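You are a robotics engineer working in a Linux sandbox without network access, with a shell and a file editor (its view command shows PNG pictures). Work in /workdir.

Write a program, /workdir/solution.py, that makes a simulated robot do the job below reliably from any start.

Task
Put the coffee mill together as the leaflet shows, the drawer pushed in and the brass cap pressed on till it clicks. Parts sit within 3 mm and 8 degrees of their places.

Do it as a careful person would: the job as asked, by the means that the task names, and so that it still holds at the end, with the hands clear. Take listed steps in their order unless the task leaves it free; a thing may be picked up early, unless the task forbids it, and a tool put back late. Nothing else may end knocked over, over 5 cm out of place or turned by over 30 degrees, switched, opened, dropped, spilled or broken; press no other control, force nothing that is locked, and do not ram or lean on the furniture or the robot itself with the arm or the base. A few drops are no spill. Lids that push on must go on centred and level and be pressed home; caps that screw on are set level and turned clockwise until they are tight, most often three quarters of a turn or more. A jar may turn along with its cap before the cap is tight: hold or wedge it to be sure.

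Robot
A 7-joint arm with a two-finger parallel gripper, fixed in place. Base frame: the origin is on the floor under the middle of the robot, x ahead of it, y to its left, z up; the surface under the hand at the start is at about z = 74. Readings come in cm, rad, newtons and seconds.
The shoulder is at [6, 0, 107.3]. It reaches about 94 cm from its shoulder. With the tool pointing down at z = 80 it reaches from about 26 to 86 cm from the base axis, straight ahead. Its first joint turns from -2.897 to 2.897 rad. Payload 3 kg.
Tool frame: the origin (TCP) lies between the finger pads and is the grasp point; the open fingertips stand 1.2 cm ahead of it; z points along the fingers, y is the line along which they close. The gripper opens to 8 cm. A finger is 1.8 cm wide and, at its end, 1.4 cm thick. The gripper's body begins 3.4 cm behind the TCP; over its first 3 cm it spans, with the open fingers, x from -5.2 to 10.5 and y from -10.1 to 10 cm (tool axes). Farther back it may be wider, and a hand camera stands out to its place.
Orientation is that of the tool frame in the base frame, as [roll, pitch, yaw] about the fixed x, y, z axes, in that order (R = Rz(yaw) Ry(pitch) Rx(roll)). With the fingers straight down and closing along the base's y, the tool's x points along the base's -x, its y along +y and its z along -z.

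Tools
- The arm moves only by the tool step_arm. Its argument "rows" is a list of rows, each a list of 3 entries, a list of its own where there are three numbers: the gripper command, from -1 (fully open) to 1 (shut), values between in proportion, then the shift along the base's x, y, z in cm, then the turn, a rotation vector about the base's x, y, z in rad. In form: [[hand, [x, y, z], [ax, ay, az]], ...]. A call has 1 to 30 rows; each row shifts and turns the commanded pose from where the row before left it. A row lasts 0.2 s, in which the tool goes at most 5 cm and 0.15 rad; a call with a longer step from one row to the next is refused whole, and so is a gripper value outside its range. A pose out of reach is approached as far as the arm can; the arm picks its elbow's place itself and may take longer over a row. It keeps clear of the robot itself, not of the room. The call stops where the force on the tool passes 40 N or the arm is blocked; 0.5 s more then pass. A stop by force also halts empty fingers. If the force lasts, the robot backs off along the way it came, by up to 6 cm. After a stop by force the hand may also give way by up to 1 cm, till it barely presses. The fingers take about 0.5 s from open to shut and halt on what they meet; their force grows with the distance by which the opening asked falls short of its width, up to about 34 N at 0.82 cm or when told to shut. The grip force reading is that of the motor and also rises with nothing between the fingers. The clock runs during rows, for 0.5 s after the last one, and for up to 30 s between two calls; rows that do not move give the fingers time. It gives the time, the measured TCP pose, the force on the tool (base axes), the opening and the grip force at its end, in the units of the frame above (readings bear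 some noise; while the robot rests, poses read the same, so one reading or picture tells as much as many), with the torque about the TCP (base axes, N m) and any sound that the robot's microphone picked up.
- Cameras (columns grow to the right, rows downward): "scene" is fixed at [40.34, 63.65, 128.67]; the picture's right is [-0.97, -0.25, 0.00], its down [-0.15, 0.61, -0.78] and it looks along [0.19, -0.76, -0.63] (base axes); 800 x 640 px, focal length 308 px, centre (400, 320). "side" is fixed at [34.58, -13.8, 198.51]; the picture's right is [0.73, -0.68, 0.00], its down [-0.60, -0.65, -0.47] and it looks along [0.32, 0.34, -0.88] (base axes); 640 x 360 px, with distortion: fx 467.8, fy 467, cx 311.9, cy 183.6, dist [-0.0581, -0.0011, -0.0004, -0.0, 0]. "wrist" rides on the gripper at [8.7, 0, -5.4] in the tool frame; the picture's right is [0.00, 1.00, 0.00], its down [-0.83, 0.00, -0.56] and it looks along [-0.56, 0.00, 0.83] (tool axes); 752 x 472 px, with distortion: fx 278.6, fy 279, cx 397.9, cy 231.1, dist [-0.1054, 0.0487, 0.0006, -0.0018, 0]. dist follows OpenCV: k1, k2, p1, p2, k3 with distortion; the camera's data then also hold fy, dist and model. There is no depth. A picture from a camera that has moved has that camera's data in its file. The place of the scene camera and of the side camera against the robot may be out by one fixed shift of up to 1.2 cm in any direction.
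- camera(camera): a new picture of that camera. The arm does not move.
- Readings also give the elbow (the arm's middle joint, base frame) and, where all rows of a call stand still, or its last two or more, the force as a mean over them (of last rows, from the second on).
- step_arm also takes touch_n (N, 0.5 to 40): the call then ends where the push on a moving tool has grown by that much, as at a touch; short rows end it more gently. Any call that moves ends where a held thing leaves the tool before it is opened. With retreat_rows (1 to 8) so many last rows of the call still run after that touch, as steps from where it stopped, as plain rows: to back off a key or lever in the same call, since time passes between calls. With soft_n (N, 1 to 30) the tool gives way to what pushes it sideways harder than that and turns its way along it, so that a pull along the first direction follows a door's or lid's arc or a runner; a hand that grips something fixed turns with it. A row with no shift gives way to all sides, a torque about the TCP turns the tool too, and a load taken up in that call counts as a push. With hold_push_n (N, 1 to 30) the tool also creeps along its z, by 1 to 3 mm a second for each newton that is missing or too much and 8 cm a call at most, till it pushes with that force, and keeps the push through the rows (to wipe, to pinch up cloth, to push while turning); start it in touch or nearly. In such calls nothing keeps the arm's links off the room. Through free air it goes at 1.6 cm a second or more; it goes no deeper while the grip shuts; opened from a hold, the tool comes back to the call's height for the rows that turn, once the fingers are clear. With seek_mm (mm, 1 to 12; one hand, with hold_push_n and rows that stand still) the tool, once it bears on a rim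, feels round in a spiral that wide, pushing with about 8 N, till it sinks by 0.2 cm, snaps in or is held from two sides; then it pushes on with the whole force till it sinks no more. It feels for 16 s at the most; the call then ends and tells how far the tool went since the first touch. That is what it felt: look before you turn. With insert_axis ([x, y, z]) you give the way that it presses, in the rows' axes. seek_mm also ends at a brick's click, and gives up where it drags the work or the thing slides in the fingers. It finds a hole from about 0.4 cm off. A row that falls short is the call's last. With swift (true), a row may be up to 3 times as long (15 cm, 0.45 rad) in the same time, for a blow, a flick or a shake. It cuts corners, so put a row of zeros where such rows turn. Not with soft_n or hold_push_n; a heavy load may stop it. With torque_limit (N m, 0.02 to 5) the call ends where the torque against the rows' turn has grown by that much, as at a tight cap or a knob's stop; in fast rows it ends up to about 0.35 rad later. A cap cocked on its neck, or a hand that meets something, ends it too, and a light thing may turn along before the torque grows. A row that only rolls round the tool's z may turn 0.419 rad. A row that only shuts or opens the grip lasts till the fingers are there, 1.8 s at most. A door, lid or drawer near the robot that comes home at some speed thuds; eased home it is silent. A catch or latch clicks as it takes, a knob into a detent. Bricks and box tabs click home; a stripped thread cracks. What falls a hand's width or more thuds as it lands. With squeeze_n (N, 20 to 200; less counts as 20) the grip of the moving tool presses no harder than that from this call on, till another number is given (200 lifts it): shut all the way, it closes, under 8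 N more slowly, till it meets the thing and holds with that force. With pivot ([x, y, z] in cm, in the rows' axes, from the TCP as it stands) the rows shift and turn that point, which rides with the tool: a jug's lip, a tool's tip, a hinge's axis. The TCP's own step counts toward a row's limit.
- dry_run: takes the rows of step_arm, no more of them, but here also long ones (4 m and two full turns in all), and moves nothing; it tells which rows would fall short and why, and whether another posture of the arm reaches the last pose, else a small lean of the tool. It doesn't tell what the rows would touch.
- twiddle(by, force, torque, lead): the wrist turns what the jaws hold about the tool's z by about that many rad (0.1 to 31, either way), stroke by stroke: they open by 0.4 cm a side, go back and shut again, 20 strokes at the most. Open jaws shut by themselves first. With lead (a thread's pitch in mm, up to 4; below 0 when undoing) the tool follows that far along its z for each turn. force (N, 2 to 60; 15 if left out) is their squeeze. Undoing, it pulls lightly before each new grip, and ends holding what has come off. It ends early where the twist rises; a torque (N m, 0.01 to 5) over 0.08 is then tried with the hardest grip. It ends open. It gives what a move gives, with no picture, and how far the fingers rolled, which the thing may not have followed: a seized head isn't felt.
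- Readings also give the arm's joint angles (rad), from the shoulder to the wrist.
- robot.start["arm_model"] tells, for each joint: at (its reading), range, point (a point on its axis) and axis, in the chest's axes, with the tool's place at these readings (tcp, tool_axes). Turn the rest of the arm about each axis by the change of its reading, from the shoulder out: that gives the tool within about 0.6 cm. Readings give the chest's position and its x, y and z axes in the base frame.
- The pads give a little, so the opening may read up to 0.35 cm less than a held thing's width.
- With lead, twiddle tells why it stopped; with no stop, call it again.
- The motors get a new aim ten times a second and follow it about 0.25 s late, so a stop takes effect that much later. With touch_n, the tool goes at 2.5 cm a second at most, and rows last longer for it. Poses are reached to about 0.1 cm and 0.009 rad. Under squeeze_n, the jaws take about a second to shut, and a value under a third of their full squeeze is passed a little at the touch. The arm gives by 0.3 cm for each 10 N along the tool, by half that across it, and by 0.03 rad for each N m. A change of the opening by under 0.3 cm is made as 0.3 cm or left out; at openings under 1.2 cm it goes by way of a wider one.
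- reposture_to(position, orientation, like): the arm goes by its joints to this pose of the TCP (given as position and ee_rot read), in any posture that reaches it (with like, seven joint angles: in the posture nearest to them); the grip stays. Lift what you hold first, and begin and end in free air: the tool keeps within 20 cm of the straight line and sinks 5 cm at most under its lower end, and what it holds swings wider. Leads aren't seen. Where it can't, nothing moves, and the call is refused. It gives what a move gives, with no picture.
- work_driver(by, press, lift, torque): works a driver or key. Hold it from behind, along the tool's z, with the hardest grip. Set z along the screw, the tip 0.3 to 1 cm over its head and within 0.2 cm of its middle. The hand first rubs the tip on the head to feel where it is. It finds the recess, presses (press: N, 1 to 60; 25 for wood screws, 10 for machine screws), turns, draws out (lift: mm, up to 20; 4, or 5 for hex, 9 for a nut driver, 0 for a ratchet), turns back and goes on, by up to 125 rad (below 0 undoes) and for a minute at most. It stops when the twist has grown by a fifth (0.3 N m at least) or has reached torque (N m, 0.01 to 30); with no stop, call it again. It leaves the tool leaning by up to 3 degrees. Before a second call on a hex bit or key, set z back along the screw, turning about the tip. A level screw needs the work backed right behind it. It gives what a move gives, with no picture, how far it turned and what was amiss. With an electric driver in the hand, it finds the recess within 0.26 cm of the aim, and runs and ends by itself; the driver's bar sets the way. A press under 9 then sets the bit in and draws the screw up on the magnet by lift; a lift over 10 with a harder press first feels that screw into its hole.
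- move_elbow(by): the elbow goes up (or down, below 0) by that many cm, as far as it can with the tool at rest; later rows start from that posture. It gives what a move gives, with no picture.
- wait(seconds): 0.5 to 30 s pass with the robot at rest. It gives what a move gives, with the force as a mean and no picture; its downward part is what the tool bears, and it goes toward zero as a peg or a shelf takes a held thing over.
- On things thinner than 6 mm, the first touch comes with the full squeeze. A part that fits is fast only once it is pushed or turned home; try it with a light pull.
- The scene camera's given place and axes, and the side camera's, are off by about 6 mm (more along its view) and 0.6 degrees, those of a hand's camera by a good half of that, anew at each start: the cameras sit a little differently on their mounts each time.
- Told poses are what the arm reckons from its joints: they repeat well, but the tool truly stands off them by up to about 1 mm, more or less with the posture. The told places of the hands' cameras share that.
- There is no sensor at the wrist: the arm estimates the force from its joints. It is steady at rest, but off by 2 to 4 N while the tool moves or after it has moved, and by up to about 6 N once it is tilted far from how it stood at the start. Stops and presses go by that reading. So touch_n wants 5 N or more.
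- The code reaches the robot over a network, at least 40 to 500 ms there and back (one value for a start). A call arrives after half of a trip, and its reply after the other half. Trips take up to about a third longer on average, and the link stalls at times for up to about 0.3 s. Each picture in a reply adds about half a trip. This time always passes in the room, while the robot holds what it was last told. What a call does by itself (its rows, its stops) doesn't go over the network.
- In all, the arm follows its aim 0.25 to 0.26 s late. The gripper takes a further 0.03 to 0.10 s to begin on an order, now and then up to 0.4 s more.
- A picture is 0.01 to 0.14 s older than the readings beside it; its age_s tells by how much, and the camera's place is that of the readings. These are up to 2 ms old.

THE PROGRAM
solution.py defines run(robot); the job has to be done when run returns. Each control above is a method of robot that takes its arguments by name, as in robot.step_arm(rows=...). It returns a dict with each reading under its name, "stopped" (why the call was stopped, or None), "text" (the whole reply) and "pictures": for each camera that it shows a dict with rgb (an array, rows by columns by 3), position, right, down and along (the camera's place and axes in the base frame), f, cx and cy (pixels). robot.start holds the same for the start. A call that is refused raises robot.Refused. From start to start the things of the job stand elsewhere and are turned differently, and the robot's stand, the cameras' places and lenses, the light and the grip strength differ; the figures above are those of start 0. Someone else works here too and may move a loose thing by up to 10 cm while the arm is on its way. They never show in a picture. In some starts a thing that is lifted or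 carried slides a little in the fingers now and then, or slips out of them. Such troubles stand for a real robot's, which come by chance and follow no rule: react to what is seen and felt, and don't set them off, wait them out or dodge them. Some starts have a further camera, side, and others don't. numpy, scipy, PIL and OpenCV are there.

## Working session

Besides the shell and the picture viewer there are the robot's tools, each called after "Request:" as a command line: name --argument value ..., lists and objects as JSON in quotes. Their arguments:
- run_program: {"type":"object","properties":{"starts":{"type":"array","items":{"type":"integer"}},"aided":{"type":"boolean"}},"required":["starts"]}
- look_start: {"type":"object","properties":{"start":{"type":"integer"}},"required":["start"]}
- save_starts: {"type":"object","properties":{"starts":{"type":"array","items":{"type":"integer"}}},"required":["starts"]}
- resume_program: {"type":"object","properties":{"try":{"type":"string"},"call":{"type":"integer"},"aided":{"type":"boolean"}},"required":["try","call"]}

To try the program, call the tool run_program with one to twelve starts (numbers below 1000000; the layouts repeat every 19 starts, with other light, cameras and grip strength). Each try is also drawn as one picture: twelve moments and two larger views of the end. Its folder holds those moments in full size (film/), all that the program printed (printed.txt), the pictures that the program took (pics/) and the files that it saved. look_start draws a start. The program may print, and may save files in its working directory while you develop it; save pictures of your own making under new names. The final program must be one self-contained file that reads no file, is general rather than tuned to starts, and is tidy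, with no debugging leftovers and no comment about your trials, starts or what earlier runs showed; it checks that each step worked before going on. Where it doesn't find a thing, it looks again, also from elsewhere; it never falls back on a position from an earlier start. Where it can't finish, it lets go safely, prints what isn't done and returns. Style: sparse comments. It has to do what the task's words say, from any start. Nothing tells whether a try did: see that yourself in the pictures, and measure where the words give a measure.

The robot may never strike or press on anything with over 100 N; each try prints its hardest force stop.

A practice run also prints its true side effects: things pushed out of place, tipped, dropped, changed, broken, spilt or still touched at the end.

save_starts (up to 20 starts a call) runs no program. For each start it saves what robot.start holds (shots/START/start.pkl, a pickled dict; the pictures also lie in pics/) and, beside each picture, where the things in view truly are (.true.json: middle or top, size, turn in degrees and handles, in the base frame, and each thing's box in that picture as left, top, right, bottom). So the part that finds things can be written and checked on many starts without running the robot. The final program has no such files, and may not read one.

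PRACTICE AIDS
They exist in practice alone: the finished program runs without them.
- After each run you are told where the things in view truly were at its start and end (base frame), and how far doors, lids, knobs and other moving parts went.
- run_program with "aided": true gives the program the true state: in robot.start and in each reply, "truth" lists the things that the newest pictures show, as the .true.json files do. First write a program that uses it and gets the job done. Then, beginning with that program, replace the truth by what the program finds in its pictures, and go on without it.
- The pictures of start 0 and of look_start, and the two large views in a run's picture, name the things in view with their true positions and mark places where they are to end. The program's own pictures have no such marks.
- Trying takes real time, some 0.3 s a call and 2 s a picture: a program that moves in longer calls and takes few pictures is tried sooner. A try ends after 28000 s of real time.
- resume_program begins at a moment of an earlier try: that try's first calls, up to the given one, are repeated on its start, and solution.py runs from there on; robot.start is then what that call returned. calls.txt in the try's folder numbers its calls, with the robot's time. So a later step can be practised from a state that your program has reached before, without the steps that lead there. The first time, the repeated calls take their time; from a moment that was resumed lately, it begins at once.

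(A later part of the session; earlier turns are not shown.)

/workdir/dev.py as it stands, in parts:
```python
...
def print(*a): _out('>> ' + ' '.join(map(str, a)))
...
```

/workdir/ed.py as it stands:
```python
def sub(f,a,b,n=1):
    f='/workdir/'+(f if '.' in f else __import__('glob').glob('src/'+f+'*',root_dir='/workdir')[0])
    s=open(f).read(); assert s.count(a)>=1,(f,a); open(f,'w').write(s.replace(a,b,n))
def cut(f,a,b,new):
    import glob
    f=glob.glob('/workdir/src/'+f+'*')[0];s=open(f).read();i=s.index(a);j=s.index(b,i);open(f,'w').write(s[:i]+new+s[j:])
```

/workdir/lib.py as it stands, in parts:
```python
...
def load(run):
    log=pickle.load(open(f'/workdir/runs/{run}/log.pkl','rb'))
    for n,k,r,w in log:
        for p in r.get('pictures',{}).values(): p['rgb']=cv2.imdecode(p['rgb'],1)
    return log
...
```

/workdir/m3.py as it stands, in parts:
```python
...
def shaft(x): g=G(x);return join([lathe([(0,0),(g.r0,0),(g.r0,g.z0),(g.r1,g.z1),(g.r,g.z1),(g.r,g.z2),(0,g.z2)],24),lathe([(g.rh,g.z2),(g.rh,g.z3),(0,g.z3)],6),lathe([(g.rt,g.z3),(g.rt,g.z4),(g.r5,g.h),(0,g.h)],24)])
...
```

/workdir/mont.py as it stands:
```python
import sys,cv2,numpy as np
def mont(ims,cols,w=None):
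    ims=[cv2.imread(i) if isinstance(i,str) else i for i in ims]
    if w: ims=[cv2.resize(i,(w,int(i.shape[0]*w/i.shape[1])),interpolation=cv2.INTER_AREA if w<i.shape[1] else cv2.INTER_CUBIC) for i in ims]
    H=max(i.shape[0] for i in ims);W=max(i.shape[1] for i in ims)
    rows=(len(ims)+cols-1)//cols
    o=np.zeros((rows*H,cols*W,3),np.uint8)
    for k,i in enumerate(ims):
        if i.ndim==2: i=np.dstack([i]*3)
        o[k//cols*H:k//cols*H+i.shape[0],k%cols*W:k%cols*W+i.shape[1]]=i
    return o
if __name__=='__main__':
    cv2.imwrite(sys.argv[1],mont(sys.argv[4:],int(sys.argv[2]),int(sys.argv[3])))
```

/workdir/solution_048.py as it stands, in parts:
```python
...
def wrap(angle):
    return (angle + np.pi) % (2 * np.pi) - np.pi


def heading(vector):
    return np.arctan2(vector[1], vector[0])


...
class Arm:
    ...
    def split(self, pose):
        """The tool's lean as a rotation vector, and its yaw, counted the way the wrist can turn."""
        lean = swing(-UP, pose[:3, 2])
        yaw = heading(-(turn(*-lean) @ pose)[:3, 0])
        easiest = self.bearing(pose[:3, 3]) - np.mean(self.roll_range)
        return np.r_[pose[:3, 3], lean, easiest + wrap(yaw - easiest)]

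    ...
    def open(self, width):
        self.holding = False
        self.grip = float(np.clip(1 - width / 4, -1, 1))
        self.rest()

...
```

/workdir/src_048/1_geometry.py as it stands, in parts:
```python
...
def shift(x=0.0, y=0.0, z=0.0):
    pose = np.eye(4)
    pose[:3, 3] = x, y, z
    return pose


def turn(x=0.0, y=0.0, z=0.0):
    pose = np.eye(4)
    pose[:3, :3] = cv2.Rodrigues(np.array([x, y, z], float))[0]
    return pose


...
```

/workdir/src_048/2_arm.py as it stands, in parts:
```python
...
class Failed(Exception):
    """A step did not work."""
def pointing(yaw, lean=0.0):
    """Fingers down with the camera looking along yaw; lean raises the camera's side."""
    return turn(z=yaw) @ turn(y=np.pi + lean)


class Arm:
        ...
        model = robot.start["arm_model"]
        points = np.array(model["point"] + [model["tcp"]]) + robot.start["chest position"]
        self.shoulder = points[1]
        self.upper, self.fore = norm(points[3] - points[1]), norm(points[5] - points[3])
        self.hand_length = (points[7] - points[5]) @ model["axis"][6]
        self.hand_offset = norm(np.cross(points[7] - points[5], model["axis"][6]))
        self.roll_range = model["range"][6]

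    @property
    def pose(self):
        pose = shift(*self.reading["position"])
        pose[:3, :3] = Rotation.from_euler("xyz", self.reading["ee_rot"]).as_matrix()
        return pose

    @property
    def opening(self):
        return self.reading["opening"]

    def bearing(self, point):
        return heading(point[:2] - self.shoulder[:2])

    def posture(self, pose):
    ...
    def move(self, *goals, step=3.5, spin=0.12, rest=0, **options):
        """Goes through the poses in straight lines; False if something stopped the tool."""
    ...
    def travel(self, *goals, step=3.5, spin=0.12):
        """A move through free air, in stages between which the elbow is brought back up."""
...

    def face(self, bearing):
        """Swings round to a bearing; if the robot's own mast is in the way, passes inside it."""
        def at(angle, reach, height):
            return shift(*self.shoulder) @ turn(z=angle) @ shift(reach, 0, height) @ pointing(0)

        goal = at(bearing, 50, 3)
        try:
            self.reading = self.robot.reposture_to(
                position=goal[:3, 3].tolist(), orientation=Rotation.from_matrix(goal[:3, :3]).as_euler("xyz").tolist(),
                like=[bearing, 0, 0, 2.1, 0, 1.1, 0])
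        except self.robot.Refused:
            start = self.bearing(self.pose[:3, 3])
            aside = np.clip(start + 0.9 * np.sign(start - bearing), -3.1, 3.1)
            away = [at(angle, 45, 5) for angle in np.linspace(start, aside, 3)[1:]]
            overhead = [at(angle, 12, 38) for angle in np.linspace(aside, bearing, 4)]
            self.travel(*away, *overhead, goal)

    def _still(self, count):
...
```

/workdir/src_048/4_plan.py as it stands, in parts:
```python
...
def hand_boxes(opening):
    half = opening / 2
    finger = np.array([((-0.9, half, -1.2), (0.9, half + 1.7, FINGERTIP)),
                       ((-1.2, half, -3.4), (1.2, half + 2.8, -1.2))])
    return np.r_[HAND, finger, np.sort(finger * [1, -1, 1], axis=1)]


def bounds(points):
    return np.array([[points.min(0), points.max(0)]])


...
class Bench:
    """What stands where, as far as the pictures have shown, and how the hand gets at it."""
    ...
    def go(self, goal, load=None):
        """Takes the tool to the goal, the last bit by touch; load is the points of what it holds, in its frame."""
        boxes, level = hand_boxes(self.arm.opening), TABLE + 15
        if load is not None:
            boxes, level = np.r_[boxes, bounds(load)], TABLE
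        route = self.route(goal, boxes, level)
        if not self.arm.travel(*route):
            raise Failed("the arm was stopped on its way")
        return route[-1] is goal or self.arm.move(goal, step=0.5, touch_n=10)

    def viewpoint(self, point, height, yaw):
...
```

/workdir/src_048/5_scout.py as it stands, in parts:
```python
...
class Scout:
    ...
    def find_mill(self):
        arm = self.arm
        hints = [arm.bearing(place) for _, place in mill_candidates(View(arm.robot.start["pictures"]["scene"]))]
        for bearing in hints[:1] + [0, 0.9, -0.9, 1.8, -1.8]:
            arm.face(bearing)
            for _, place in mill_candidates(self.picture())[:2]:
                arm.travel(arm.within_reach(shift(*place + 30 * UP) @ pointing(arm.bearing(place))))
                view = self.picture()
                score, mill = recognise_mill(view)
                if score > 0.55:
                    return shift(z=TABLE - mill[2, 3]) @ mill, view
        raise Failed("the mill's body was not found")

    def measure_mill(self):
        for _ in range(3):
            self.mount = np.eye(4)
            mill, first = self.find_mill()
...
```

Request:
resume_program --try "049_start3012" --call 183

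```text
start 3012: the program ran to its end; ended at 378 s after 0 calls; force stops 0; side effects: none; picture: runs/050_start3012/film.png
truly, at the start (base frame, cm): mill drawer middle [56.1, 21.0, 76.0], turned -116.0 degrees; ring burr middle [70.0, 3.6, 75.3], turned -57.0 degrees; burr shaft middle [54.0, 9.3, 79.5], turned -118.0 degrees; brass hopper middle [60.0, -27.9, 76.3], turned 154.0 degrees; copper cover middle [49.9, -38.3, 75.0], turned 22.0 degrees; black collar middle [70.7, -22.6, 74.6], turned 123.0 degrees; crank middle [45.2, -6.2, 75.5], turned 146.0 degrees; brass cap middle [72.1, -15.9, 74.9], turned -136.0 degrees
truly, at the end (base frame, cm): mill drawer middle [59.5, -9.0, 77.0], turned -90.0 degrees; ring burr middle [61.5, -9.0, 81.4], turned -61.0 degrees; burr shaft middle [61.5, -9.0, 85.6], turned -113.0 degrees; brass hopper middle [60.0, -27.9, 76.3], turned 154.0 degrees; copper cover middle [49.9, -38.3, 75.0], turned 22.0 degrees; black collar middle [70.7, -22.6, 74.6], turned 123.0 degrees; crank middle [43.5, -21.1, 75.5], turned -89.0 degrees; brass cap middle [72.1, -15.9, 74.9], turned -136.0 degrees; leaflet middle [91.7, -21.1, 87.3], turned -98.0 degrees
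clock: 377.4
position: [60.09, -27.82, 89.07]
ee_rot: [3.128, -0.735, 1.398]
contact_force: [-2.9, -2.3, -1.2]
wrist_torque: [0.36, -0.32, -0.07]
opening: 7.99
grasp_force: 0.0
joint angles: [-2.855, -1.529, 1.555, 1.658, 1.864, 2.25, 0.499]
elbow: [38.61, 0.99, 108.7]
out of reach, approached as far as the arm can: row 8 (row 8: joint 1 at its end (1 is at the shoulder); short by 0.0 cm and 0.052 rad)
joints allow a turn about the tool's z of: [1.571, -4.014]
chest position: [0.01, 0.0, 107.29]
chest axes: [[1.0, 0.0001, 0.0], [-0.0001, 1.0, 0.0], [0.0, 0.0, 1.0]]
{'stopped': None, 'clock': 377.4, 'position': [60.09, -27.82, 89.07], 'ee_rot': [3.128, -0.735, 1.398], 'contact_force': [-2.9, -2.3, -1.2], 'wrist_torque': [0.36, -0.32, -0.07], 'opening': 7.99, 'grasp_force': 0.0, 'joint angles': [-2.855, -1.529, 1.555, 1.658, 1.864, 2.25, 0.499], 'elbow': [38.61, 0.99, 108.7], 'out of reach, approached as far as the arm can': 'row 8 (row 8: joint 1 at its end (1 is at the shoulder); short by 0.0 cm and 0.052 rad)', "joints allow a turn about the tool's z of": [1.571, -4.014], 'chest position': [0.01, 0.0, 107.29], 'chest axes': [[1.0, 0.0001, 0.0], [-0.0001, 1.0, 0.0], [0.0, 0.0, 1.0]], 'arm_model': {'at': [0.7655, -0.25011, 0.01414, 2.49826, 0.00436, 0.89396, 0.77615], 'range': [[-2.86234, 2.86234], [-1.72788, 1.72788], [-2.86234, 2.86234], [0.10472, 3.03687], [-2.86234, 2.86234], [-0.57596, 3.12414], [-3.64774, 2.07694]], 'point': [[6.0, 0.0, 0.0], [6.0, 0.0, 0.0], [0.36, -5.42, 30.62], [6.04, 0.2, 32.66], [31.06, 24.82, 15.02], [31.06, 24.82, 15.02], [37.33, 30.98, 4.32]], 'axis': [[0.0, 0.0, 1.0], [-0.6929, 0.7211, 0.0], [-0.1784, -0.1714, 0.9689], [-0.7027, 0.7115, -0.0035], [0.556, 0.546, -0.6268], [-0.7008, 0.7134, -0.0001], [-0.0003, -0.0005, -1.0]], 'slides': [False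, False, False, False, False, False, False], 'tcp': [37.33, 30.98, -5.68], 'tool_axes': [[-1.0, -0.0003, 0.0003], [-0.0003, 1.0, -0.0005], [-0.0003, -0.0005, -1.0]]}}
```

```bash
cd /workdir; sed -n 18,60p runs/049_start3012/calls.txt | tr '\n' ';'; cat > solution.py <<'E'
def run(robot):
    def show(r): print(r["position"], r["ee_rot"], r["joint angles"], r["elbow"], r["opening"])
    show(robot.start)
    r = robot.move_elbow(by=20); show(r); print(r["text"])
E
cat dev.py | head -60; ls runs | tail -60 | tr '\n' ' '; ls runs/027_start13
```

```text
18 31.8 s step_arm;19 32.1 s camera;20 34.5 s step_arm;21 36.8 s step_arm;22 37.1 s camera;23 65.5 s step_arm;24 68.2 s step_arm;25 69.6 s step_arm;26 69.9 s camera;27 74.5 s step_arm;28 74.8 s camera;29 76.1 s step_arm;30 77.1 s step_arm;31 78.2 s step_arm;32 80.6 s step_arm;33 82.0 s step_arm;34 85.2 s step_arm;35 88.0 s step_arm;36 89.5 s step_arm;37 89.8 s camera;38 91.9 s step_arm;39 95.2 s step_arm;40 96.7 s step_arm;41 98.3 s step_arm;42 101.6 s step_arm;43 104.4 s step_arm;44 106.3 s move_elbow;45 107.8 s step_arm;46 108.1 s camera;47 112.7 s step_arm;48 113.2 s camera;49 114.5 s step_arm;50 115.5 s step_arm;51 116.6 s step_arm;52 118.8 s step_arm;53 120.3 s step_arm;54 123.5 s step_arm;55 126.2 s step_arm;56 127.6 s move_elbow;57 129.4 s step_arm;58 130.7 s step_arm;59 131.0 s camera;60 134.3 s step_arm;

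# ---- development wrapper ----
import pickle as _pickle, time as _time, sys as _sys, traceback as _tb
import warnings as _w; _w.filterwarnings('ignore', 'Gimbal')
class _Rec:
    def __init__(s, robot):
        s._r = robot; s.Refused = robot.Refused; s.start = robot.start; s.log = [('start', {}, s._pack(robot.start), '')]
    def _pack(s, r):
        r = dict(r); r['pictures'] = {k: dict(p, rgb=cv2.imencode('.png', p['rgb'])[1]) for k, p in r.get('pictures', {}).items()}
        return r
    def __getattr__(s, name):
        def call(**kw):
            if _ncalls() > globals().get('_MAXCALLS', 1000): raise KeyboardInterrupt
            r = getattr(s._r, name)(**kw)
            f = _sys._getframe(1); where = []
            while f and f.f_code.co_name != 'run':
                where.append(f.f_code.co_name); f = f.f_back
            s.log.append((name, kw, s._pack(r), '<'.join(where)))
            return r
        return call
_run = run
def _note(*a):
    _rec.log.append(('note', a, {}, ''))
def note(*a): _out('   ~' + ' '.join(_fmt(x) for x in a))
def _fmt(x):
    if isinstance(x, Part): return x.name
    if isinstance(x, View): return 'V'
    if isinstance(x, Shape): return 'S'
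    if isinstance(x, Grasp): return _fmt(x.tool) + ' w%.2f o%.1f r%.1f' % (x.width, x.opening, x.risk)
    if isinstance(x, list) and (len(x) > 4 or x and isinstance(x[0], np.ndarray)): return '..'
    if isinstance(x, np.ndarray) and x.shape == (4, 4):
        return '[%.2f %.2f %.2f|%.1f %.1f %.1f]' % (*x[:3, 3], *Rotation.from_matrix(x[:3, :3]).as_euler('xyz', True))
    if isinstance(x, (tuple, list, np.ndarray)): return '(' + ' '.join(_fmt(y) for y in x) + ')'
    if isinstance(x, (float, np.floating)): return '%.2f' % x
    return str(x)
_lines = []
def _out(t): _lines.append(t)
_print = print
def print(*a): _out('>> ' + ' '.join(map(str, a)))
def _ncalls(): return sum(e[0] != 'note' for e in _rec.log) - 1
def _trace(cls, *names):
    for name in names:
        if not hasattr(cls, name): continue
        def make(name, f):
            def g(self, *a, **k):
                n0 = _ncalls(); h0 = getattr(self, 'held', None)
                try:
                    r = f(self, *a, **k)
                except Exception as e:
                    _out(f'#{n0}-{_ncalls()} {name}{_fmt(a)} RAISED {e!r}'); raise
                b = getattr(self, 'bench', None); sc = getattr(self, 'scout', self)
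                extra = ' left %.2f' % self.left(*a[1:3]) if name == 'insert' else ' left %.2f' % self.left(a[0]) if name == 'engage_crank' else ' held ' + _fmt(self.held) if name in ('pick', 'follow') else ' mill ' + _fmt(b.mill) if name == 'locate_mill' else ' rel ' + _fmt(inv(b.mill @ shaft.seat) @ b.poses[shaft]) if name == 'locate_shaft' and shaft in b.fitted else ' rel ' + _fmt(inv(b.mill @ a[0].seat) @ r[1]) + ' agr %.2f col %.2f' % (agreement(a[0].shape, r[1], a[1], b.things(a[0])), colouring(a[0].shape, r[1], a[1], b.things(a[0]))) if name == 'on_mill' else ''
                if name == 'follow': extra += ' moved %.2f' % norm(apply(self.held - h0, a[0].shape.skin[:50]), axis=1).max()
                if name == 'find' and r: T = b.poses[a[0]]; extra += ' at %.1f,%.1f,%.1f/%.0f' % (*apply(inv(b.mill) @ T, a[0].shape.middle), np.degrees(tilt(T)))
                _out(f'#{n0}-{_ncalls()} {name}{_fmt(a)} -> {_fmt(r)}{extra}')
                if b is not None and hasattr(b, 'poses'):
                    _note(name, str(a[0]) if a and isinstance(a[0], Part) else '', dict(mill=b.mill, leaflet=b.leaflet, mount=sc.mount, held=getattr(self, 'held', None), poses={p.name: T for p, T in b.poses.items()}, fitted=[p.name for p in b.fitted]))
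                return r
            return g
033_start2000 033_start2001 033_start2002 033_start2003 033_start2004 033_start2005 033_start2006 033_start2007 033_start2008 033_start2009 034_start2007 035_start2007 036_start2007 037_start2007 038_start2007 039_start2007 040_start1011 040_start1013 040_start1015 040_start1016 040_start1018 040_start2007 041_start2010 041_start2011 041_start2012 041_start2013 041_start2014 041_start2015 041_start2016 041_start2017 041_start2018 041_start2026 042_start2012 043_start2014 044_start2012 045_start2012 046_start2012 047_start2012 048_start2014 048_start3000 048_start3001 048_start3002 048_start3003 048_start3004 048_start3005 048_start3006 048_start3007 048_start3008 048_start3009 049_start3010 049_start3011 049_start3012 049_start3013 049_start3014 049_start3015 049_start3016 049_start3017 049_start3018 049_start3033 050_start3012 calls.txt
film.png
printed.txt
solution.py
trace.txt
```

Request:
resume_program --try "049_start3012" --call 43

```text
start 3012: the program ran to its end; ended at 106 s after 1 calls; force stops 0; side effects: none; picture: runs/051_start3012/film.png
truly, at the start (base frame, cm): mill drawer middle [56.1, 21.0, 76.0], turned -116.0 degrees; ring burr middle [70.0, 3.6, 75.3], turned -57.0 degrees; burr shaft middle [54.0, 9.3, 79.5], turned -118.0 degrees; brass hopper middle [60.0, -27.9, 76.3], turned 154.0 degrees; copper cover middle [49.9, -38.3, 75.0], turned 22.0 degrees; black collar middle [70.7, -22.6, 74.6], turned 123.0 degrees; crank middle [45.2, -6.2, 75.5], turned 146.0 degrees; brass cap middle [72.1, -15.9, 74.9], turned -136.0 degrees
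truly, at the end (base frame, cm): mill drawer middle [56.1, 21.0, 76.0], turned -116.0 degrees; ring burr middle [70.0, 3.6, 75.3], turned -57.0 degrees; burr shaft middle [54.0, 9.3, 79.5], turned -118.0 degrees; brass hopper middle [60.0, -27.9, 76.3], turned 154.0 degrees; copper cover middle [49.9, -38.3, 75.0], turned 22.0 degrees; black collar middle [70.7, -22.6, 74.6], turned 123.0 degrees; crank middle [43.5, -21.1, 75.5], turned -89.0 degrees; brass cap middle [72.1, -15.9, 74.9], turned -136.0 degrees
[55.9, 21.03, 85.78] [-3.136, 0.136, 2.702] [-1.574, -0.712, 2.037, 2.248, 0.902, 0.66, 0.278] [13.41, 23.39, 128.8] 3.33
[55.89, 21.05, 85.78] [-3.136, 0.138, 2.705] [-2.128, -0.37, 2.571, 2.313, 0.197, 0.442, 0.745] [19.21, 12.81, 134.3] 3.33
clock: 106.3
position: [55.89, 21.05, 85.78]
ee_rot: [-3.136, 0.138, 2.705]
contact_force: [0.4, 0.2, 1.0]
wrist_torque: [0.05, -0.12, 0.01]
opening: 3.33
grasp_force: 0.0
joint angles: [-2.128, -0.37, 2.571, 2.313, 0.197, 0.442, 0.745]
elbow: [19.21, 12.81, 134.3]
out of reach, approached as far as the arm can: row 1
chest position: [0.01, -0.01, 107.29]
chest axes: [[1.0, 0.0, 0.0], [0.0, 1.0, 0.0001], [0.0, -0.0001, 1.0]]
```

```bash
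cd /workdir; find runs -name "*.pkl" | head -80 | tr '\n' ' '; cat calls.py; grep -n "def " lib.py; cat > solution.py <<'E'
def run(robot):
    def show(r): print(r["position"], r["ee_rot"], r["joint angles"], r["elbow"], r["opening"])
    show(robot.start)
E
```

```text
runs/008_start8/log.pkl runs/025_start12/log.pkl runs/023_start0/log.pkl runs/009_start13/log.pkl runs/020_start11/log.pkl runs/009_start18/log.pkl runs/014_start18/log.pkl runs/040_start1015/log.pkl runs/008_start7/log.pkl runs/016_start18/log.pkl runs/027_start16/log.pkl runs/008_start6/log.pkl runs/040_start1018/log.pkl runs/008_start0/log.pkl runs/020_start15/log.pkl runs/020_start17/log.pkl runs/003_start5/log.pkl runs/024_start10/log.pkl runs/006_start5/log.pkl runs/026_start1/log.pkl runs/019_start9/log.pkl runs/024_start4/log.pkl runs/024_start8/log.pkl runs/008_start3/log.pkl runs/032_start1003/log.pkl runs/020_start4/log.pkl runs/031_start1008/log.pkl runs/026_start18/log.pkl runs/008_start5/log.pkl runs/018_start16/log.pkl runs/020_start3/log.pkl runs/019_start0/log.pkl runs/027_start11/log.pkl runs/017_start9/log.pkl runs/032_start1010/log.pkl runs/013_start18/log.pkl runs/020_start8/log.pkl runs/031_start1003/log.pkl runs/032_start1016/log.pkl runs/023_start8/log.pkl runs/008_start1/log.pkl runs/017_start12/log.pkl runs/025_start5/log.pkl runs/009_start15/log.pkl runs/020_start1/log.pkl runs/025_start6/log.pkl runs/017_start6/log.pkl runs/032_start1015/log.pkl runs/032_start1018/log.pkl runs/018_start5/log.pkl runs/032_start1011/log.pkl runs/018_start13/log.pkl runs/009_start16/log.pkl runs/018_start6/log.pkl runs/009_start17/log.pkl runs/026_start7/log.pkl runs/032_start1013/log.pkl runs/008_start2/log.pkl runs/025_start16/log.pkl runs/020_start0/log.pkl runs/040_start1011/log.pkl runs/012_start18/log.pkl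 runs/018_start12/log.pkl runs/024_start2/log.pkl runs/040_start1016/log.pkl runs/018_start9/log.pkl runs/025_start13/log.pkl runs/040_start1013/log.pkl runs/009_start11/log.pkl runs/021_start0/log.pkl runs/032_start1014/log.pkl runs/017_start5/log.pkl runs/025_start0/log.pkl runs/015_start18/log.pkl runs/009_start10/log.pkl runs/040_start2007/log.pkl runs/009_start14/log.pkl runs/025_start4/log.pkl runs/032_start1017/log.pkl runs/008_start4/log.pkl from lib import *
log=load(sys.argv[1]);a,b=(int(sys.argv[2]),int(sys.argv[3])) if len(sys.argv)>2 else (0,9999)
i=0
for n,k,r,w in log[1:]:
    if n!='note': i+=1
    if not a<=i<=b: continue
    if 'position' in r: print(i,n,len(k.get('rows',[])),{x:y for x,y in k.items() if x!='rows'},r['position'],r['contact_force'],r['opening'],*( [r['joint angles'],r['elbow']] if 'J' in sys.argv else []),[l[:150] for l in r["text"].split("\n") if not l.startswith(("clock","position","ee_rot","contact_f","wrist_t","opening","grasp_f","joint a","elbow:","chest","joints allow","stops so"))],w.replace('_rows<','')[:40])
    elif n=='note': print('   note',k[0])
    else: print(i,n,w[:40])
6:def note(*a): pass
8:def load(run):
13:def views_of(log,mount=np.eye(4)):
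24:def truepose(t):
29:def alltruth(log):
35:def draw(v,items,S=1,img=None,col=(0,255,0)):
42:def survey(s):
47:def shot(s):
55:def events(run,recal=False):
67:def crop(v,items,S=4,pad=14,around=None,cols=((0,255,0),(0,0,255),(255,0,255))):
74:def row(ims,h):
```

Request:
resume_program --try "049_start3012" --call 21

```text
start 3012: the program ran to its end; ended at 37 s after 0 calls; force stops 0; side effects: none; picture: runs/052_start3012/film.png
truly, at the start (base frame, cm): mill drawer middle [56.1, 21.0, 76.0], turned -116.0 degrees; ring burr middle [70.0, 3.6, 75.3], turned -57.0 degrees; burr shaft middle [54.0, 9.3, 79.5], turned -118.0 degrees; brass hopper middle [60.0, -27.9, 76.3], turned 154.0 degrees; copper cover middle [49.9, -38.3, 75.0], turned 22.0 degrees; black collar middle [70.7, -22.6, 74.6], turned 123.0 degrees; crank middle [45.2, -6.2, 75.5], turned 146.0 degrees; brass cap middle [72.1, -15.9, 74.9], turned -136.0 degrees
truly, at the end (base frame, cm): mill drawer middle [56.1, 21.0, 76.0], turned -116.0 degrees; ring burr middle [70.0, 3.6, 75.3], turned -57.0 degrees; burr shaft middle [54.0, 9.3, 79.5], turned -118.0 degrees; brass hopper middle [60.0, -27.9, 76.3], turned 154.0 degrees; copper cover middle [49.9, -38.3, 75.0], turned 22.0 degrees; black collar middle [70.7, -22.6, 74.6], turned 123.0 degrees; crank middle [45.2, -6.2, 75.5], turned 146.0 degrees; brass cap middle [72.1, -15.9, 74.9], turned -136.0 degrees
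[48.75, -32.62, 99.97] [3.14, 0.0, 3.138] [-0.777, 0.054, 0.126, 2.196, -0.007, 0.894, -0.642] [13.81, -6.21, 138.4] 7.99
```

Request:
resume_program --try "049_start3012" --call 33

```text
start 3012: the program ran to its end; ended at 82 s after 0 calls; force stops 0; side effects: mill crank is still touched; picture: runs/053_start3012/film.png
truly, at the start (base frame, cm): mill drawer middle [56.1, 21.0, 76.0], turned -116.0 degrees; ring burr middle [70.0, 3.6, 75.3], turned -57.0 degrees; burr shaft middle [54.0, 9.3, 79.5], turned -118.0 degrees; brass hopper middle [60.0, -27.9, 76.3], turned 154.0 degrees; copper cover middle [49.9, -38.3, 75.0], turned 22.0 degrees; black collar middle [70.7, -22.6, 74.6], turned 123.0 degrees; crank middle [45.2, -6.2, 75.5], turned 146.0 degrees; brass cap middle [72.1, -15.9, 74.9], turned -136.0 degrees
truly, at the end (base frame, cm): mill drawer middle [56.1, 21.0, 76.0], turned -116.0 degrees; ring burr middle [70.0, 3.6, 75.3], turned -57.0 degrees; burr shaft middle [54.0, 9.3, 79.5], turned -118.0 degrees; brass hopper middle [60.0, -27.9, 76.3], turned 154.0 degrees; copper cover middle [49.9, -38.3, 75.0], turned 22.0 degrees; black collar middle [70.7, -22.6, 74.6], turned 123.0 degrees; crank middle [45.1, -6.1, 77.0], turned 146.0 degrees; brass cap middle [72.1, -15.9, 74.9], turned -136.0 degrees; leaflet middle [91.7, -21.1, 87.3], turned -98.0 degrees
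[48.08, -8.08, 76.89] [-3.136, -0.002, 2.543] [-0.401, 0.374, 0.152, 2.583, -0.3, 0.201, 0.634] [24.11, -6.31, 133.8] 1.93
```

Request:
resume_program --try "049_start3012" --call 41

```text
start 3012: the program ran to its end; ended at 98 s after 0 calls; force stops 0; side effects: none; picture: runs/054_start3012/film.png
truly, at the start (base frame, cm): mill drawer middle [56.1, 21.0, 76.0], turned -116.0 degrees; ring burr middle [70.0, 3.6, 75.3], turned -57.0 degrees; burr shaft middle [54.0, 9.3, 79.5], turned -118.0 degrees; brass hopper middle [60.0, -27.9, 76.3], turned 154.0 degrees; copper cover middle [49.9, -38.3, 75.0], turned 22.0 degrees; black collar middle [70.7, -22.6, 74.6], turned 123.0 degrees; crank middle [45.2, -6.2, 75.5], turned 146.0 degrees; brass cap middle [72.1, -15.9, 74.9], turned -136.0 degrees
truly, at the end (base frame, cm): mill drawer middle [56.1, 21.0, 76.0], turned -116.0 degrees; ring burr middle [70.0, 3.6, 75.3], turned -57.0 degrees; burr shaft middle [54.0, 9.3, 79.5], turned -118.0 degrees; brass hopper middle [60.0, -27.9, 76.3], turned 154.0 degrees; copper cover middle [49.9, -38.3, 75.0], turned 22.0 degrees; black collar middle [70.7, -22.6, 74.6], turned 123.0 degrees; crank middle [43.5, -21.1, 75.5], turned -89.0 degrees; brass cap middle [72.1, -15.9, 74.9], turned -136.0 degrees
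[43.41, -17.51, 79.4] [-3.14, -0.003, -1.569] [-1.187, 0.34, 0.609, 2.62, -0.705, 0.304, -1.496] [16.71, -13.91, 134.8] 3.33
```

Request:
resume_program --try "049_start3012" --call 42

```text
start 3012: the program ran to its end; ended at 102 s after 0 calls; force stops 0; side effects: none; picture: runs/055_start3012/film.png
truly, at the start (base frame, cm): mill drawer middle [56.1, 21.0, 76.0], turned -116.0 degrees; ring burr middle [70.0, 3.6, 75.3], turned -57.0 degrees; burr shaft middle [54.0, 9.3, 79.5], turned -118.0 degrees; brass hopper middle [60.0, -27.9, 76.3], turned 154.0 degrees; copper cover middle [49.9, -38.3, 75.0], turned 22.0 degrees; black collar middle [70.7, -22.6, 74.6], turned 123.0 degrees; crank middle [45.2, -6.2, 75.5], turned 146.0 degrees; brass cap middle [72.1, -15.9, 74.9], turned -136.0 degrees
truly, at the end (base frame, cm): mill drawer middle [56.1, 21.0, 76.0], turned -116.0 degrees; ring burr middle [70.0, 3.6, 75.3], turned -57.0 degrees; burr shaft middle [54.0, 9.3, 79.5], turned -118.0 degrees; brass hopper middle [60.0, -27.9, 76.3], turned 154.0 degrees; copper cover middle [49.9, -38.3, 75.0], turned 22.0 degrees; black collar middle [70.7, -22.6, 74.6], turned 123.0 degrees; crank middle [43.5, -21.1, 75.5], turned -89.0 degrees; brass cap middle [72.1, -15.9, 74.9], turned -136.0 degrees
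[49.22, 0.67, 88.97] [-3.082, 0.033, -2.527] [-1.466, -0.229, 1.564, 2.646, 0.433, 0.476, -0.894] [13.51, 7.89, 138.1] 3.33
```

```bash
cd /workdir; cp solution_048.py solution.py; cat > t28.py <<'E'
from lib import *
for f in sorted(glob.glob('runs/*/log.pkl')):
    run=f.split('/')[1]
    if int(run[:3])<16: continue
    try: log=pickle.load(open(f,'rb'))
    except Exception as e: continue
    Q=np.array([r['joint angles']+[heading(np.array(r['position'])-[6,0,0])] for n,k,r,w in log[2:] if 'joint angles' in r])
    if not len(Q): continue
    d=wrap(Q[:,0]-Q[:,7]);i=abs(Q[:,2]).argmax()
    print(run,len(Q),'dq1 %.2f q3 %.2f (q2 %.2f) end q3 %.2f n>0.8: %d minq2 %.2f'%(abs(d).max(),Q[i,2],Q[i,1],Q[-1,2],(abs(Q[:,2])>.8).sum(),Q[:,1].min()))
E
python t28.py | sort -k4 -n -r | head -30
```

```text
018_start12 245 dq1 2.98 q3 2.88 (q2 -0.05) end q3 1.82 n>0.8: 184 minq2 -1.20
040_start1013 769 dq1 1.18 q3 -1.21 (q2 -0.06) end q3 -0.76 n>0.8: 16 minq2 -0.56
024_start10 63 dq1 1.18 q3 1.20 (q2 -0.05) end q3 0.37 n>0.8: 1 minq2 -0.55
032_start1017 290 dq1 1.08 q3 1.09 (q2 -0.03) end q3 -0.39 n>0.8: 1 minq2 -0.24
026_start18 142 dq1 1.07 q3 0.94 (q2 -0.61) end q3 -0.20 n>0.8: 2 minq2 -0.91
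016_start18 19 dq1 1.07 q3 0.94 (q2 -0.61) end q3 -0.21 n>0.8: 2 minq2 -0.91
040_start2007 599 dq1 1.05 q3 -1.13 (q2 -0.24) end q3 -0.06 n>0.8: 18 minq2 -0.43
025_start13 249 dq1 1.04 q3 -1.07 (q2 0.46) end q3 -0.24 n>0.8: 9 minq2 -0.32
032_start1014 415 dq1 0.99 q3 -0.88 (q2 0.37) end q3 -0.54 n>0.8: 3 minq2 -0.36
027_start16 336 dq1 0.96 q3 -0.96 (q2 0.16) end q3 -0.63 n>0.8: 2 minq2 -0.02
020_start17 175 dq1 0.94 q3 0.89 (q2 0.19) end q3 0.12 n>0.8: 2 minq2 -0.25
032_start1012 307 dq1 0.86 q3 0.85 (q2 0.05) end q3 0.17 n>0.8: 2 minq2 -0.25
026_start7 151 dq1 0.86 q3 -0.90 (q2 0.38) end q3 -0.60 n>0.8: 3 minq2 -0.30
025_start16 259 dq1 0.86 q3 -0.85 (q2 0.14) end q3 -0.26 n>0.8: 2 minq2 -0.04
025_start0 266 dq1 0.85 q3 0.72 (q2 0.50) end q3 0.16 n>0.8: 0 minq2 -0.05
031_start1008 233 dq1 0.84 q3 0.87 (q2 0.37) end q3 0.14 n>0.8: 2 minq2 -0.06
023_start0 150 dq1 0.84 q3 -0.76 (q2 0.63) end q3 -0.05 n>0.8: 0 minq2 -0.04
019_start0 62 dq1 0.82 q3 0.71 (q2 0.50) end q3 0.36 n>0.8: 0 minq2 -0.04
025_start5 236 dq1 0.81 q3 0.80 (q2 0.05) end q3 0.11 n>0.8: 0 minq2 -0.24
025_start12 153 dq1 0.81 q3 -0.93 (q2 0.57) end q3 -0.02 n>0.8: 1 minq2 -0.39
020_start15 204 dq1 0.80 q3 -0.75 (q2 0.76) end q3 -0.23 n>0.8: 0 minq2 -0.01
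018_start13 226 dq1 0.80 q3 0.79 (q2 0.15) end q3 -0.17 n>0.8: 0 minq2 -0.32
018_start5 199 dq1 0.78 q3 0.77 (q2 -0.24) end q3 -0.04 n>0.8: 0 minq2 -0.40
017_start5 133 dq1 0.78 q3 0.78 (q2 -0.23) end q3 0.10 n>0.8: 0 minq2 -0.23
032_start1013 223 dq1 0.77 q3 0.77 (q2 -0.56) end q3 -0.27 n>0.8: 0 minq2 -0.56
024_start8 255 dq1 0.77 q3 0.75 (q2 0.30) end q3 0.29 n>0.8: 0 minq2 -0.03
040_start1018 578 dq1 0.76 q3 -0.77 (q2 0.60) end q3 -0.16 n>0.8: 0 minq2 -0.63
032_start1010 337 dq1 0.76 q3 0.70 (q2 0.28) end q3 -0.40 n>0.8: 0 minq2 -0.29
027_start11 214 dq1 0.75 q3 0.74 (q2 0.42) end q3 0.25 n>0.8: 0 minq2 -0.59
017_start9 126 dq1 0.75 q3 0.70 (q2 0.24) end q3 0.25 n>0.8: 0 minq2 -0.02
```

```bash
cd /workdir; python - <<'E'
from ed import sub
sub('2','''    def face(self, bearing):
        """Swings round to a bearing; if the robot's own mast is in the way, passes inside it."""
        def at(angle, reach, height):
            return shift(*self.shoulder) @ turn(z=angle) @ shift(reach, 0, height) @ pointing(0)

        goal = at(bearing, 50, 3)
        try:
            self.reading = self.robot.reposture_to(
                position=goal[:3, 3].tolist(), orientation=Rotation.from_matrix(goal[:3, :3]).as_euler("xyz").tolist(),
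                like=[bearing, 0, 0, 2.1, 0, 1.1, 0])
        except self.robot.Refused:
            start = self.bearing(self.pose[:3, 3])
            aside = np.clip(start + 0.9 * np.sign(start - bearing), -3.1, 3.1)
            away = [at(angle, 45, 5) for angle in np.linspace(start, aside, 3)[1:]]
            overhead = [at(angle, 12, 38) for angle in np.linspace(aside, bearing, 4)]
            self.travel(*away, *overhead, goal)
''','''    def station(self, bearing, reach=50, height=3):
        return shift(*self.shoulder) @ turn(z=bearing) @ shift(reach, 0, height) @ pointing(0)

    def reposture(self, bearing):
        """Goes by the joints to the plain posture that faces a bearing; False if that is refused."""
        goal = self.station(bearing)
        try:
            self.reading = self.robot.reposture_to(
                position=goal[:3, 3].tolist(), orientation=Rotation.from_matrix(goal[:3, :3]).as_euler("xyz").tolist(),
                like=[bearing, 0, 0, 2.1, 0, 1.1, 0])
        except self.robot.Refused:
            return False
        return True

    def face(self, bearing):
        """Swings round to a bearing; if the robot's own mast is in the way, passes inside it."""
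        if not self.reposture(bearing):
            start = self.bearing(self.pose[:3, 3])
            aside = np.clip(start + 0.9 * np.sign(start - bearing), -3.1, 3.1)
            away = [self.station(angle, 45, 5) for angle in np.linspace(start, aside, 3)[1:]]
            overhead = [self.station(angle, 12, 38) for angle in np.linspace(aside, bearing, 4)]
            self.travel(*away, *overhead, self.station(bearing))
''')
sub('2','''    def bearing(self, point):''','''    @property
    def twisted(self):
        """Whether the shoulder has swung toward its mirrored posture, in which the first joint runs out."""
        return abs(self.reading["joint angles"][2]) > 1.2

    def bearing(self, point):''')
sub('4','''        boxes, level = hand_boxes(self.arm.opening), TABLE + 15
        if load is not None:
            boxes, level = np.r_[boxes, bounds(load)], TABLE
        route = self.route(goal, boxes, level)
        if not self.arm.travel(*route):
            raise Failed("the arm was stopped on its way")
        return route[-1] is goal or self.arm.move(goal, step=0.5, touch_n=10)
''','''        arm = self.arm
        boxes, level = hand_boxes(arm.opening), TABLE + 15
        if load is not None:
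            boxes, level = np.r_[boxes, bounds(load)], TABLE
        route = self.route(goal, boxes, level)
        arrived = arm.travel(*route)
        if arm.twisted and (load is None or not arrived):
            bearing = arm.bearing(self.mill[:3, 3])
            if arm.travel(*self.route(arm.station(bearing), boxes, level)):
                arm.reposture(bearing)
            arrived = arm.travel(*self.route(goal, boxes, level))
        if not arrived:
            raise Failed("the arm was stopped on its way")
        return route[-1] is goal or arm.move(goal, step=0.5, touch_n=10)
''')
E
cat > tw.py <<'E'

def run(robot):
    class W:
        Refused = robot.Refused; start = robot.start
        def __getattr__(s, n):
            def f(**k):
                r = getattr(robot, n)(**k)
                print(n, r["clock"], r["position"], r["joint angles"], r["elbow"], r["stopped"], "OOR" * ("out of reach" in r["text"]))
                return r
            return f
    arm = Arm(W())
    mill = shift(61.5, -9, TABLE)
    bench = Bench(arm, mill, shift(84, -20, TABLE) @ turn(z=-0.14), np.zeros((1, 3)))
    bench.poses[shaft] = mill @ shaft.seat
    goal = arm.pose
    print(bench.go(goal))
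E
cat src/*.py tw.py > solution.py; python -c "import solution"
```

```text
(no output)
```

Request:
resume_program --try "049_start3012" --call 183

```text
start 3012: the program ran to its end; ended at 399 s after 9 calls; force stops 0; side effects: none; picture: runs/056_start3012/film.png
truly, at the start (base frame, cm): mill drawer middle [56.1, 21.0, 76.0], turned -116.0 degrees; ring burr middle [70.0, 3.6, 75.3], turned -57.0 degrees; burr shaft middle [54.0, 9.3, 79.5], turned -118.0 degrees; brass hopper middle [60.0, -27.9, 76.3], turned 154.0 degrees; copper cover middle [49.9, -38.3, 75.0], turned 22.0 degrees; black collar middle [70.7, -22.6, 74.6], turned 123.0 degrees; crank middle [45.2, -6.2, 75.5], turned 146.0 degrees; brass cap middle [72.1, -15.9, 74.9], turned -136.0 degrees
truly, at the end (base frame, cm): mill drawer middle [59.5, -9.0, 77.0], turned -90.0 degrees; ring burr middle [61.5, -9.0, 81.4], turned -61.0 degrees; burr shaft middle [61.5, -9.0, 85.6], turned -113.0 degrees; brass hopper middle [60.0, -27.9, 76.3], turned 154.0 degrees; copper cover middle [49.9, -38.3, 75.0], turned 22.0 degrees; black collar middle [70.7, -22.6, 74.6], turned 123.0 degrees; crank middle [43.5, -21.1, 75.5], turned -89.0 degrees; brass cap middle [72.1, -15.9, 74.9], turned -136.0 degrees; leaflet middle [91.7, -21.1, 87.3], turned -98.0 degrees
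step_arm 378.9 [60.06, -27.86, 89.06] [-2.857, -1.529, 1.555, 1.658, 1.864, 2.25, 0.499] [38.59, 1.0, 108.8] None 
move_elbow 380.0 [60.06, -27.85, 89.07] [-2.857, -1.501, 1.578, 1.656, 1.834, 2.227, 0.494] [38.6, 0.89, 109.5] None OOR
step_arm 383.3 [56.66, -13.38, 94.08] [-2.119, -1.426, 1.435, 2.162, 1.487, 1.759, -0.56] [29.21, 22.29, 113.0] None 
move_elbow 385.4 [56.65, -13.41, 94.06] [-2.143, -0.565, 1.766, 2.217, 0.89, 1.059, -0.33] [22.72, 11.01, 133.1] None 
step_arm 388.6 [55.35, -7.91, 110.29] [-1.567, -0.602, 1.208, 2.142, 0.586, 1.293, -0.449] [13.7, 15.49, 134.99] None 
move_elbow 390.5 [55.36, -7.95, 110.26] [-0.885, -0.215, 0.682, 2.173, 0.152, 1.143, -0.115] [9.67, 3.7, 139.5] None OOR
reposture_to 392.7 [55.38, -8.02, 110.33] [-0.162, -0.164, 0.0, 2.173, 0.003, 1.134, 0.0] [8.91, -0.49, 139.79] None 
step_arm 396.1 [56.92, -14.59, 94.01] [-0.276, 0.15, -0.061, 2.239, 0.344, 0.822, 0.112] [18.22, -3.99, 137.32] None 
step_arm 399.2 [60.03, -27.85, 89.08] [-0.525, 0.609, -0.155, 1.707, 0.752, 1.328, 0.7] [26.81, -13.51, 128.59] None 
True
```

Request:
resume_program --try "049_start3012" --call 43

```text
start 3012: the program ran to its end; ended at 126 s after 7 calls; force stops 0; side effects: none; picture: runs/057_start3012/film.png
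truly, at the start (base frame, cm): mill drawer middle [56.1, 21.0, 76.0], turned -116.0 degrees; ring burr middle [70.0, 3.6, 75.3], turned -57.0 degrees; burr shaft middle [54.0, 9.3, 79.5], turned -118.0 degrees; brass hopper middle [60.0, -27.9, 76.3], turned 154.0 degrees; copper cover middle [49.9, -38.3, 75.0], turned 22.0 degrees; black collar middle [70.7, -22.6, 74.6], turned 123.0 degrees; crank middle [45.2, -6.2, 75.5], turned 146.0 degrees; brass cap middle [72.1, -15.9, 74.9], turned -136.0 degrees
truly, at the end (base frame, cm): mill drawer middle [56.1, 21.0, 76.0], turned -116.0 degrees; ring burr middle [70.0, 3.6, 75.3], turned -57.0 degrees; burr shaft middle [54.0, 9.3, 79.5], turned -118.0 degrees; brass hopper middle [60.0, -27.9, 76.3], turned 154.0 degrees; copper cover middle [49.9, -38.3, 75.0], turned 22.0 degrees; black collar middle [70.7, -22.6, 74.6], turned 123.0 degrees; crank middle [43.5, -21.1, 75.5], turned -89.0 degrees; brass cap middle [72.1, -15.9, 74.9], turned -136.0 degrees
step_arm 106.0 [55.86, 21.07, 85.77] [-1.571, -0.712, 2.035, 2.25, 0.904, 0.66, 0.276] [13.41, 23.39, 128.8] None 
move_elbow 108.0 [55.92, 21.04, 85.75] [-2.185, -0.358, 2.625, 2.313, 0.145, 0.438, 0.784] [19.59, 12.18, 134.4] None OOR
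step_arm 111.4 [55.56, 1.01, 89.06] [-2.323, -0.195, 2.37, 2.438, 0.23, 0.536, 0.11] [18.3, 4.79, 137.2] None 
step_arm 114.8 [55.38, -8.05, 110.24] [-2.337, 0.269, 2.241, 2.166, -0.229, 1.161, 0.176] [8.29, -7.01, 139.09] None 
reposture_to 119.5 [55.36, -8.04, 110.25] [-0.175, -0.164, 0.012, 2.175, 0.003, 1.133, -0.003] [8.91, -0.4, 139.81] None 
step_arm 122.8 [55.5, 1.1, 89.02] [-0.037, 0.138, 0.061, 2.44, -0.061, 0.531, 0.319] [18.47, 0.0, 137.5] None 
step_arm 126.0 [55.81, 21.1, 85.75] [0.3, 0.311, 0.099, 2.307, -0.311, 0.454, 1.11] [22.49, 5.99, 134.89] None 
True
```

```bash
cd /workdir; cat src/*.py > solution.py; python -c "import solution" && awk 'length>120' solution.py; tail -14 solution.py; cp solution.py solution_058.py; rm -rf src_058; cp -r src src_058
```

```text
        arm.move(shift(z=max(0, TABLE + 32 - arm.pose[2, 3])) @ arm.pose, step=2.0)


def run(robot):
    job = None
    try:
        job = Job(Arm(robot))
        job.assemble()
        print("The coffee mill is put together.")
    except Exception as trouble:
        undone = PARTS[len(job.bench.fitted):] if job else PARTS
        print(f"Stopped, because {trouble}. Not fitted: {', '.join(map(str, undone))}.")
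    if job:
        job.withdraw()
```

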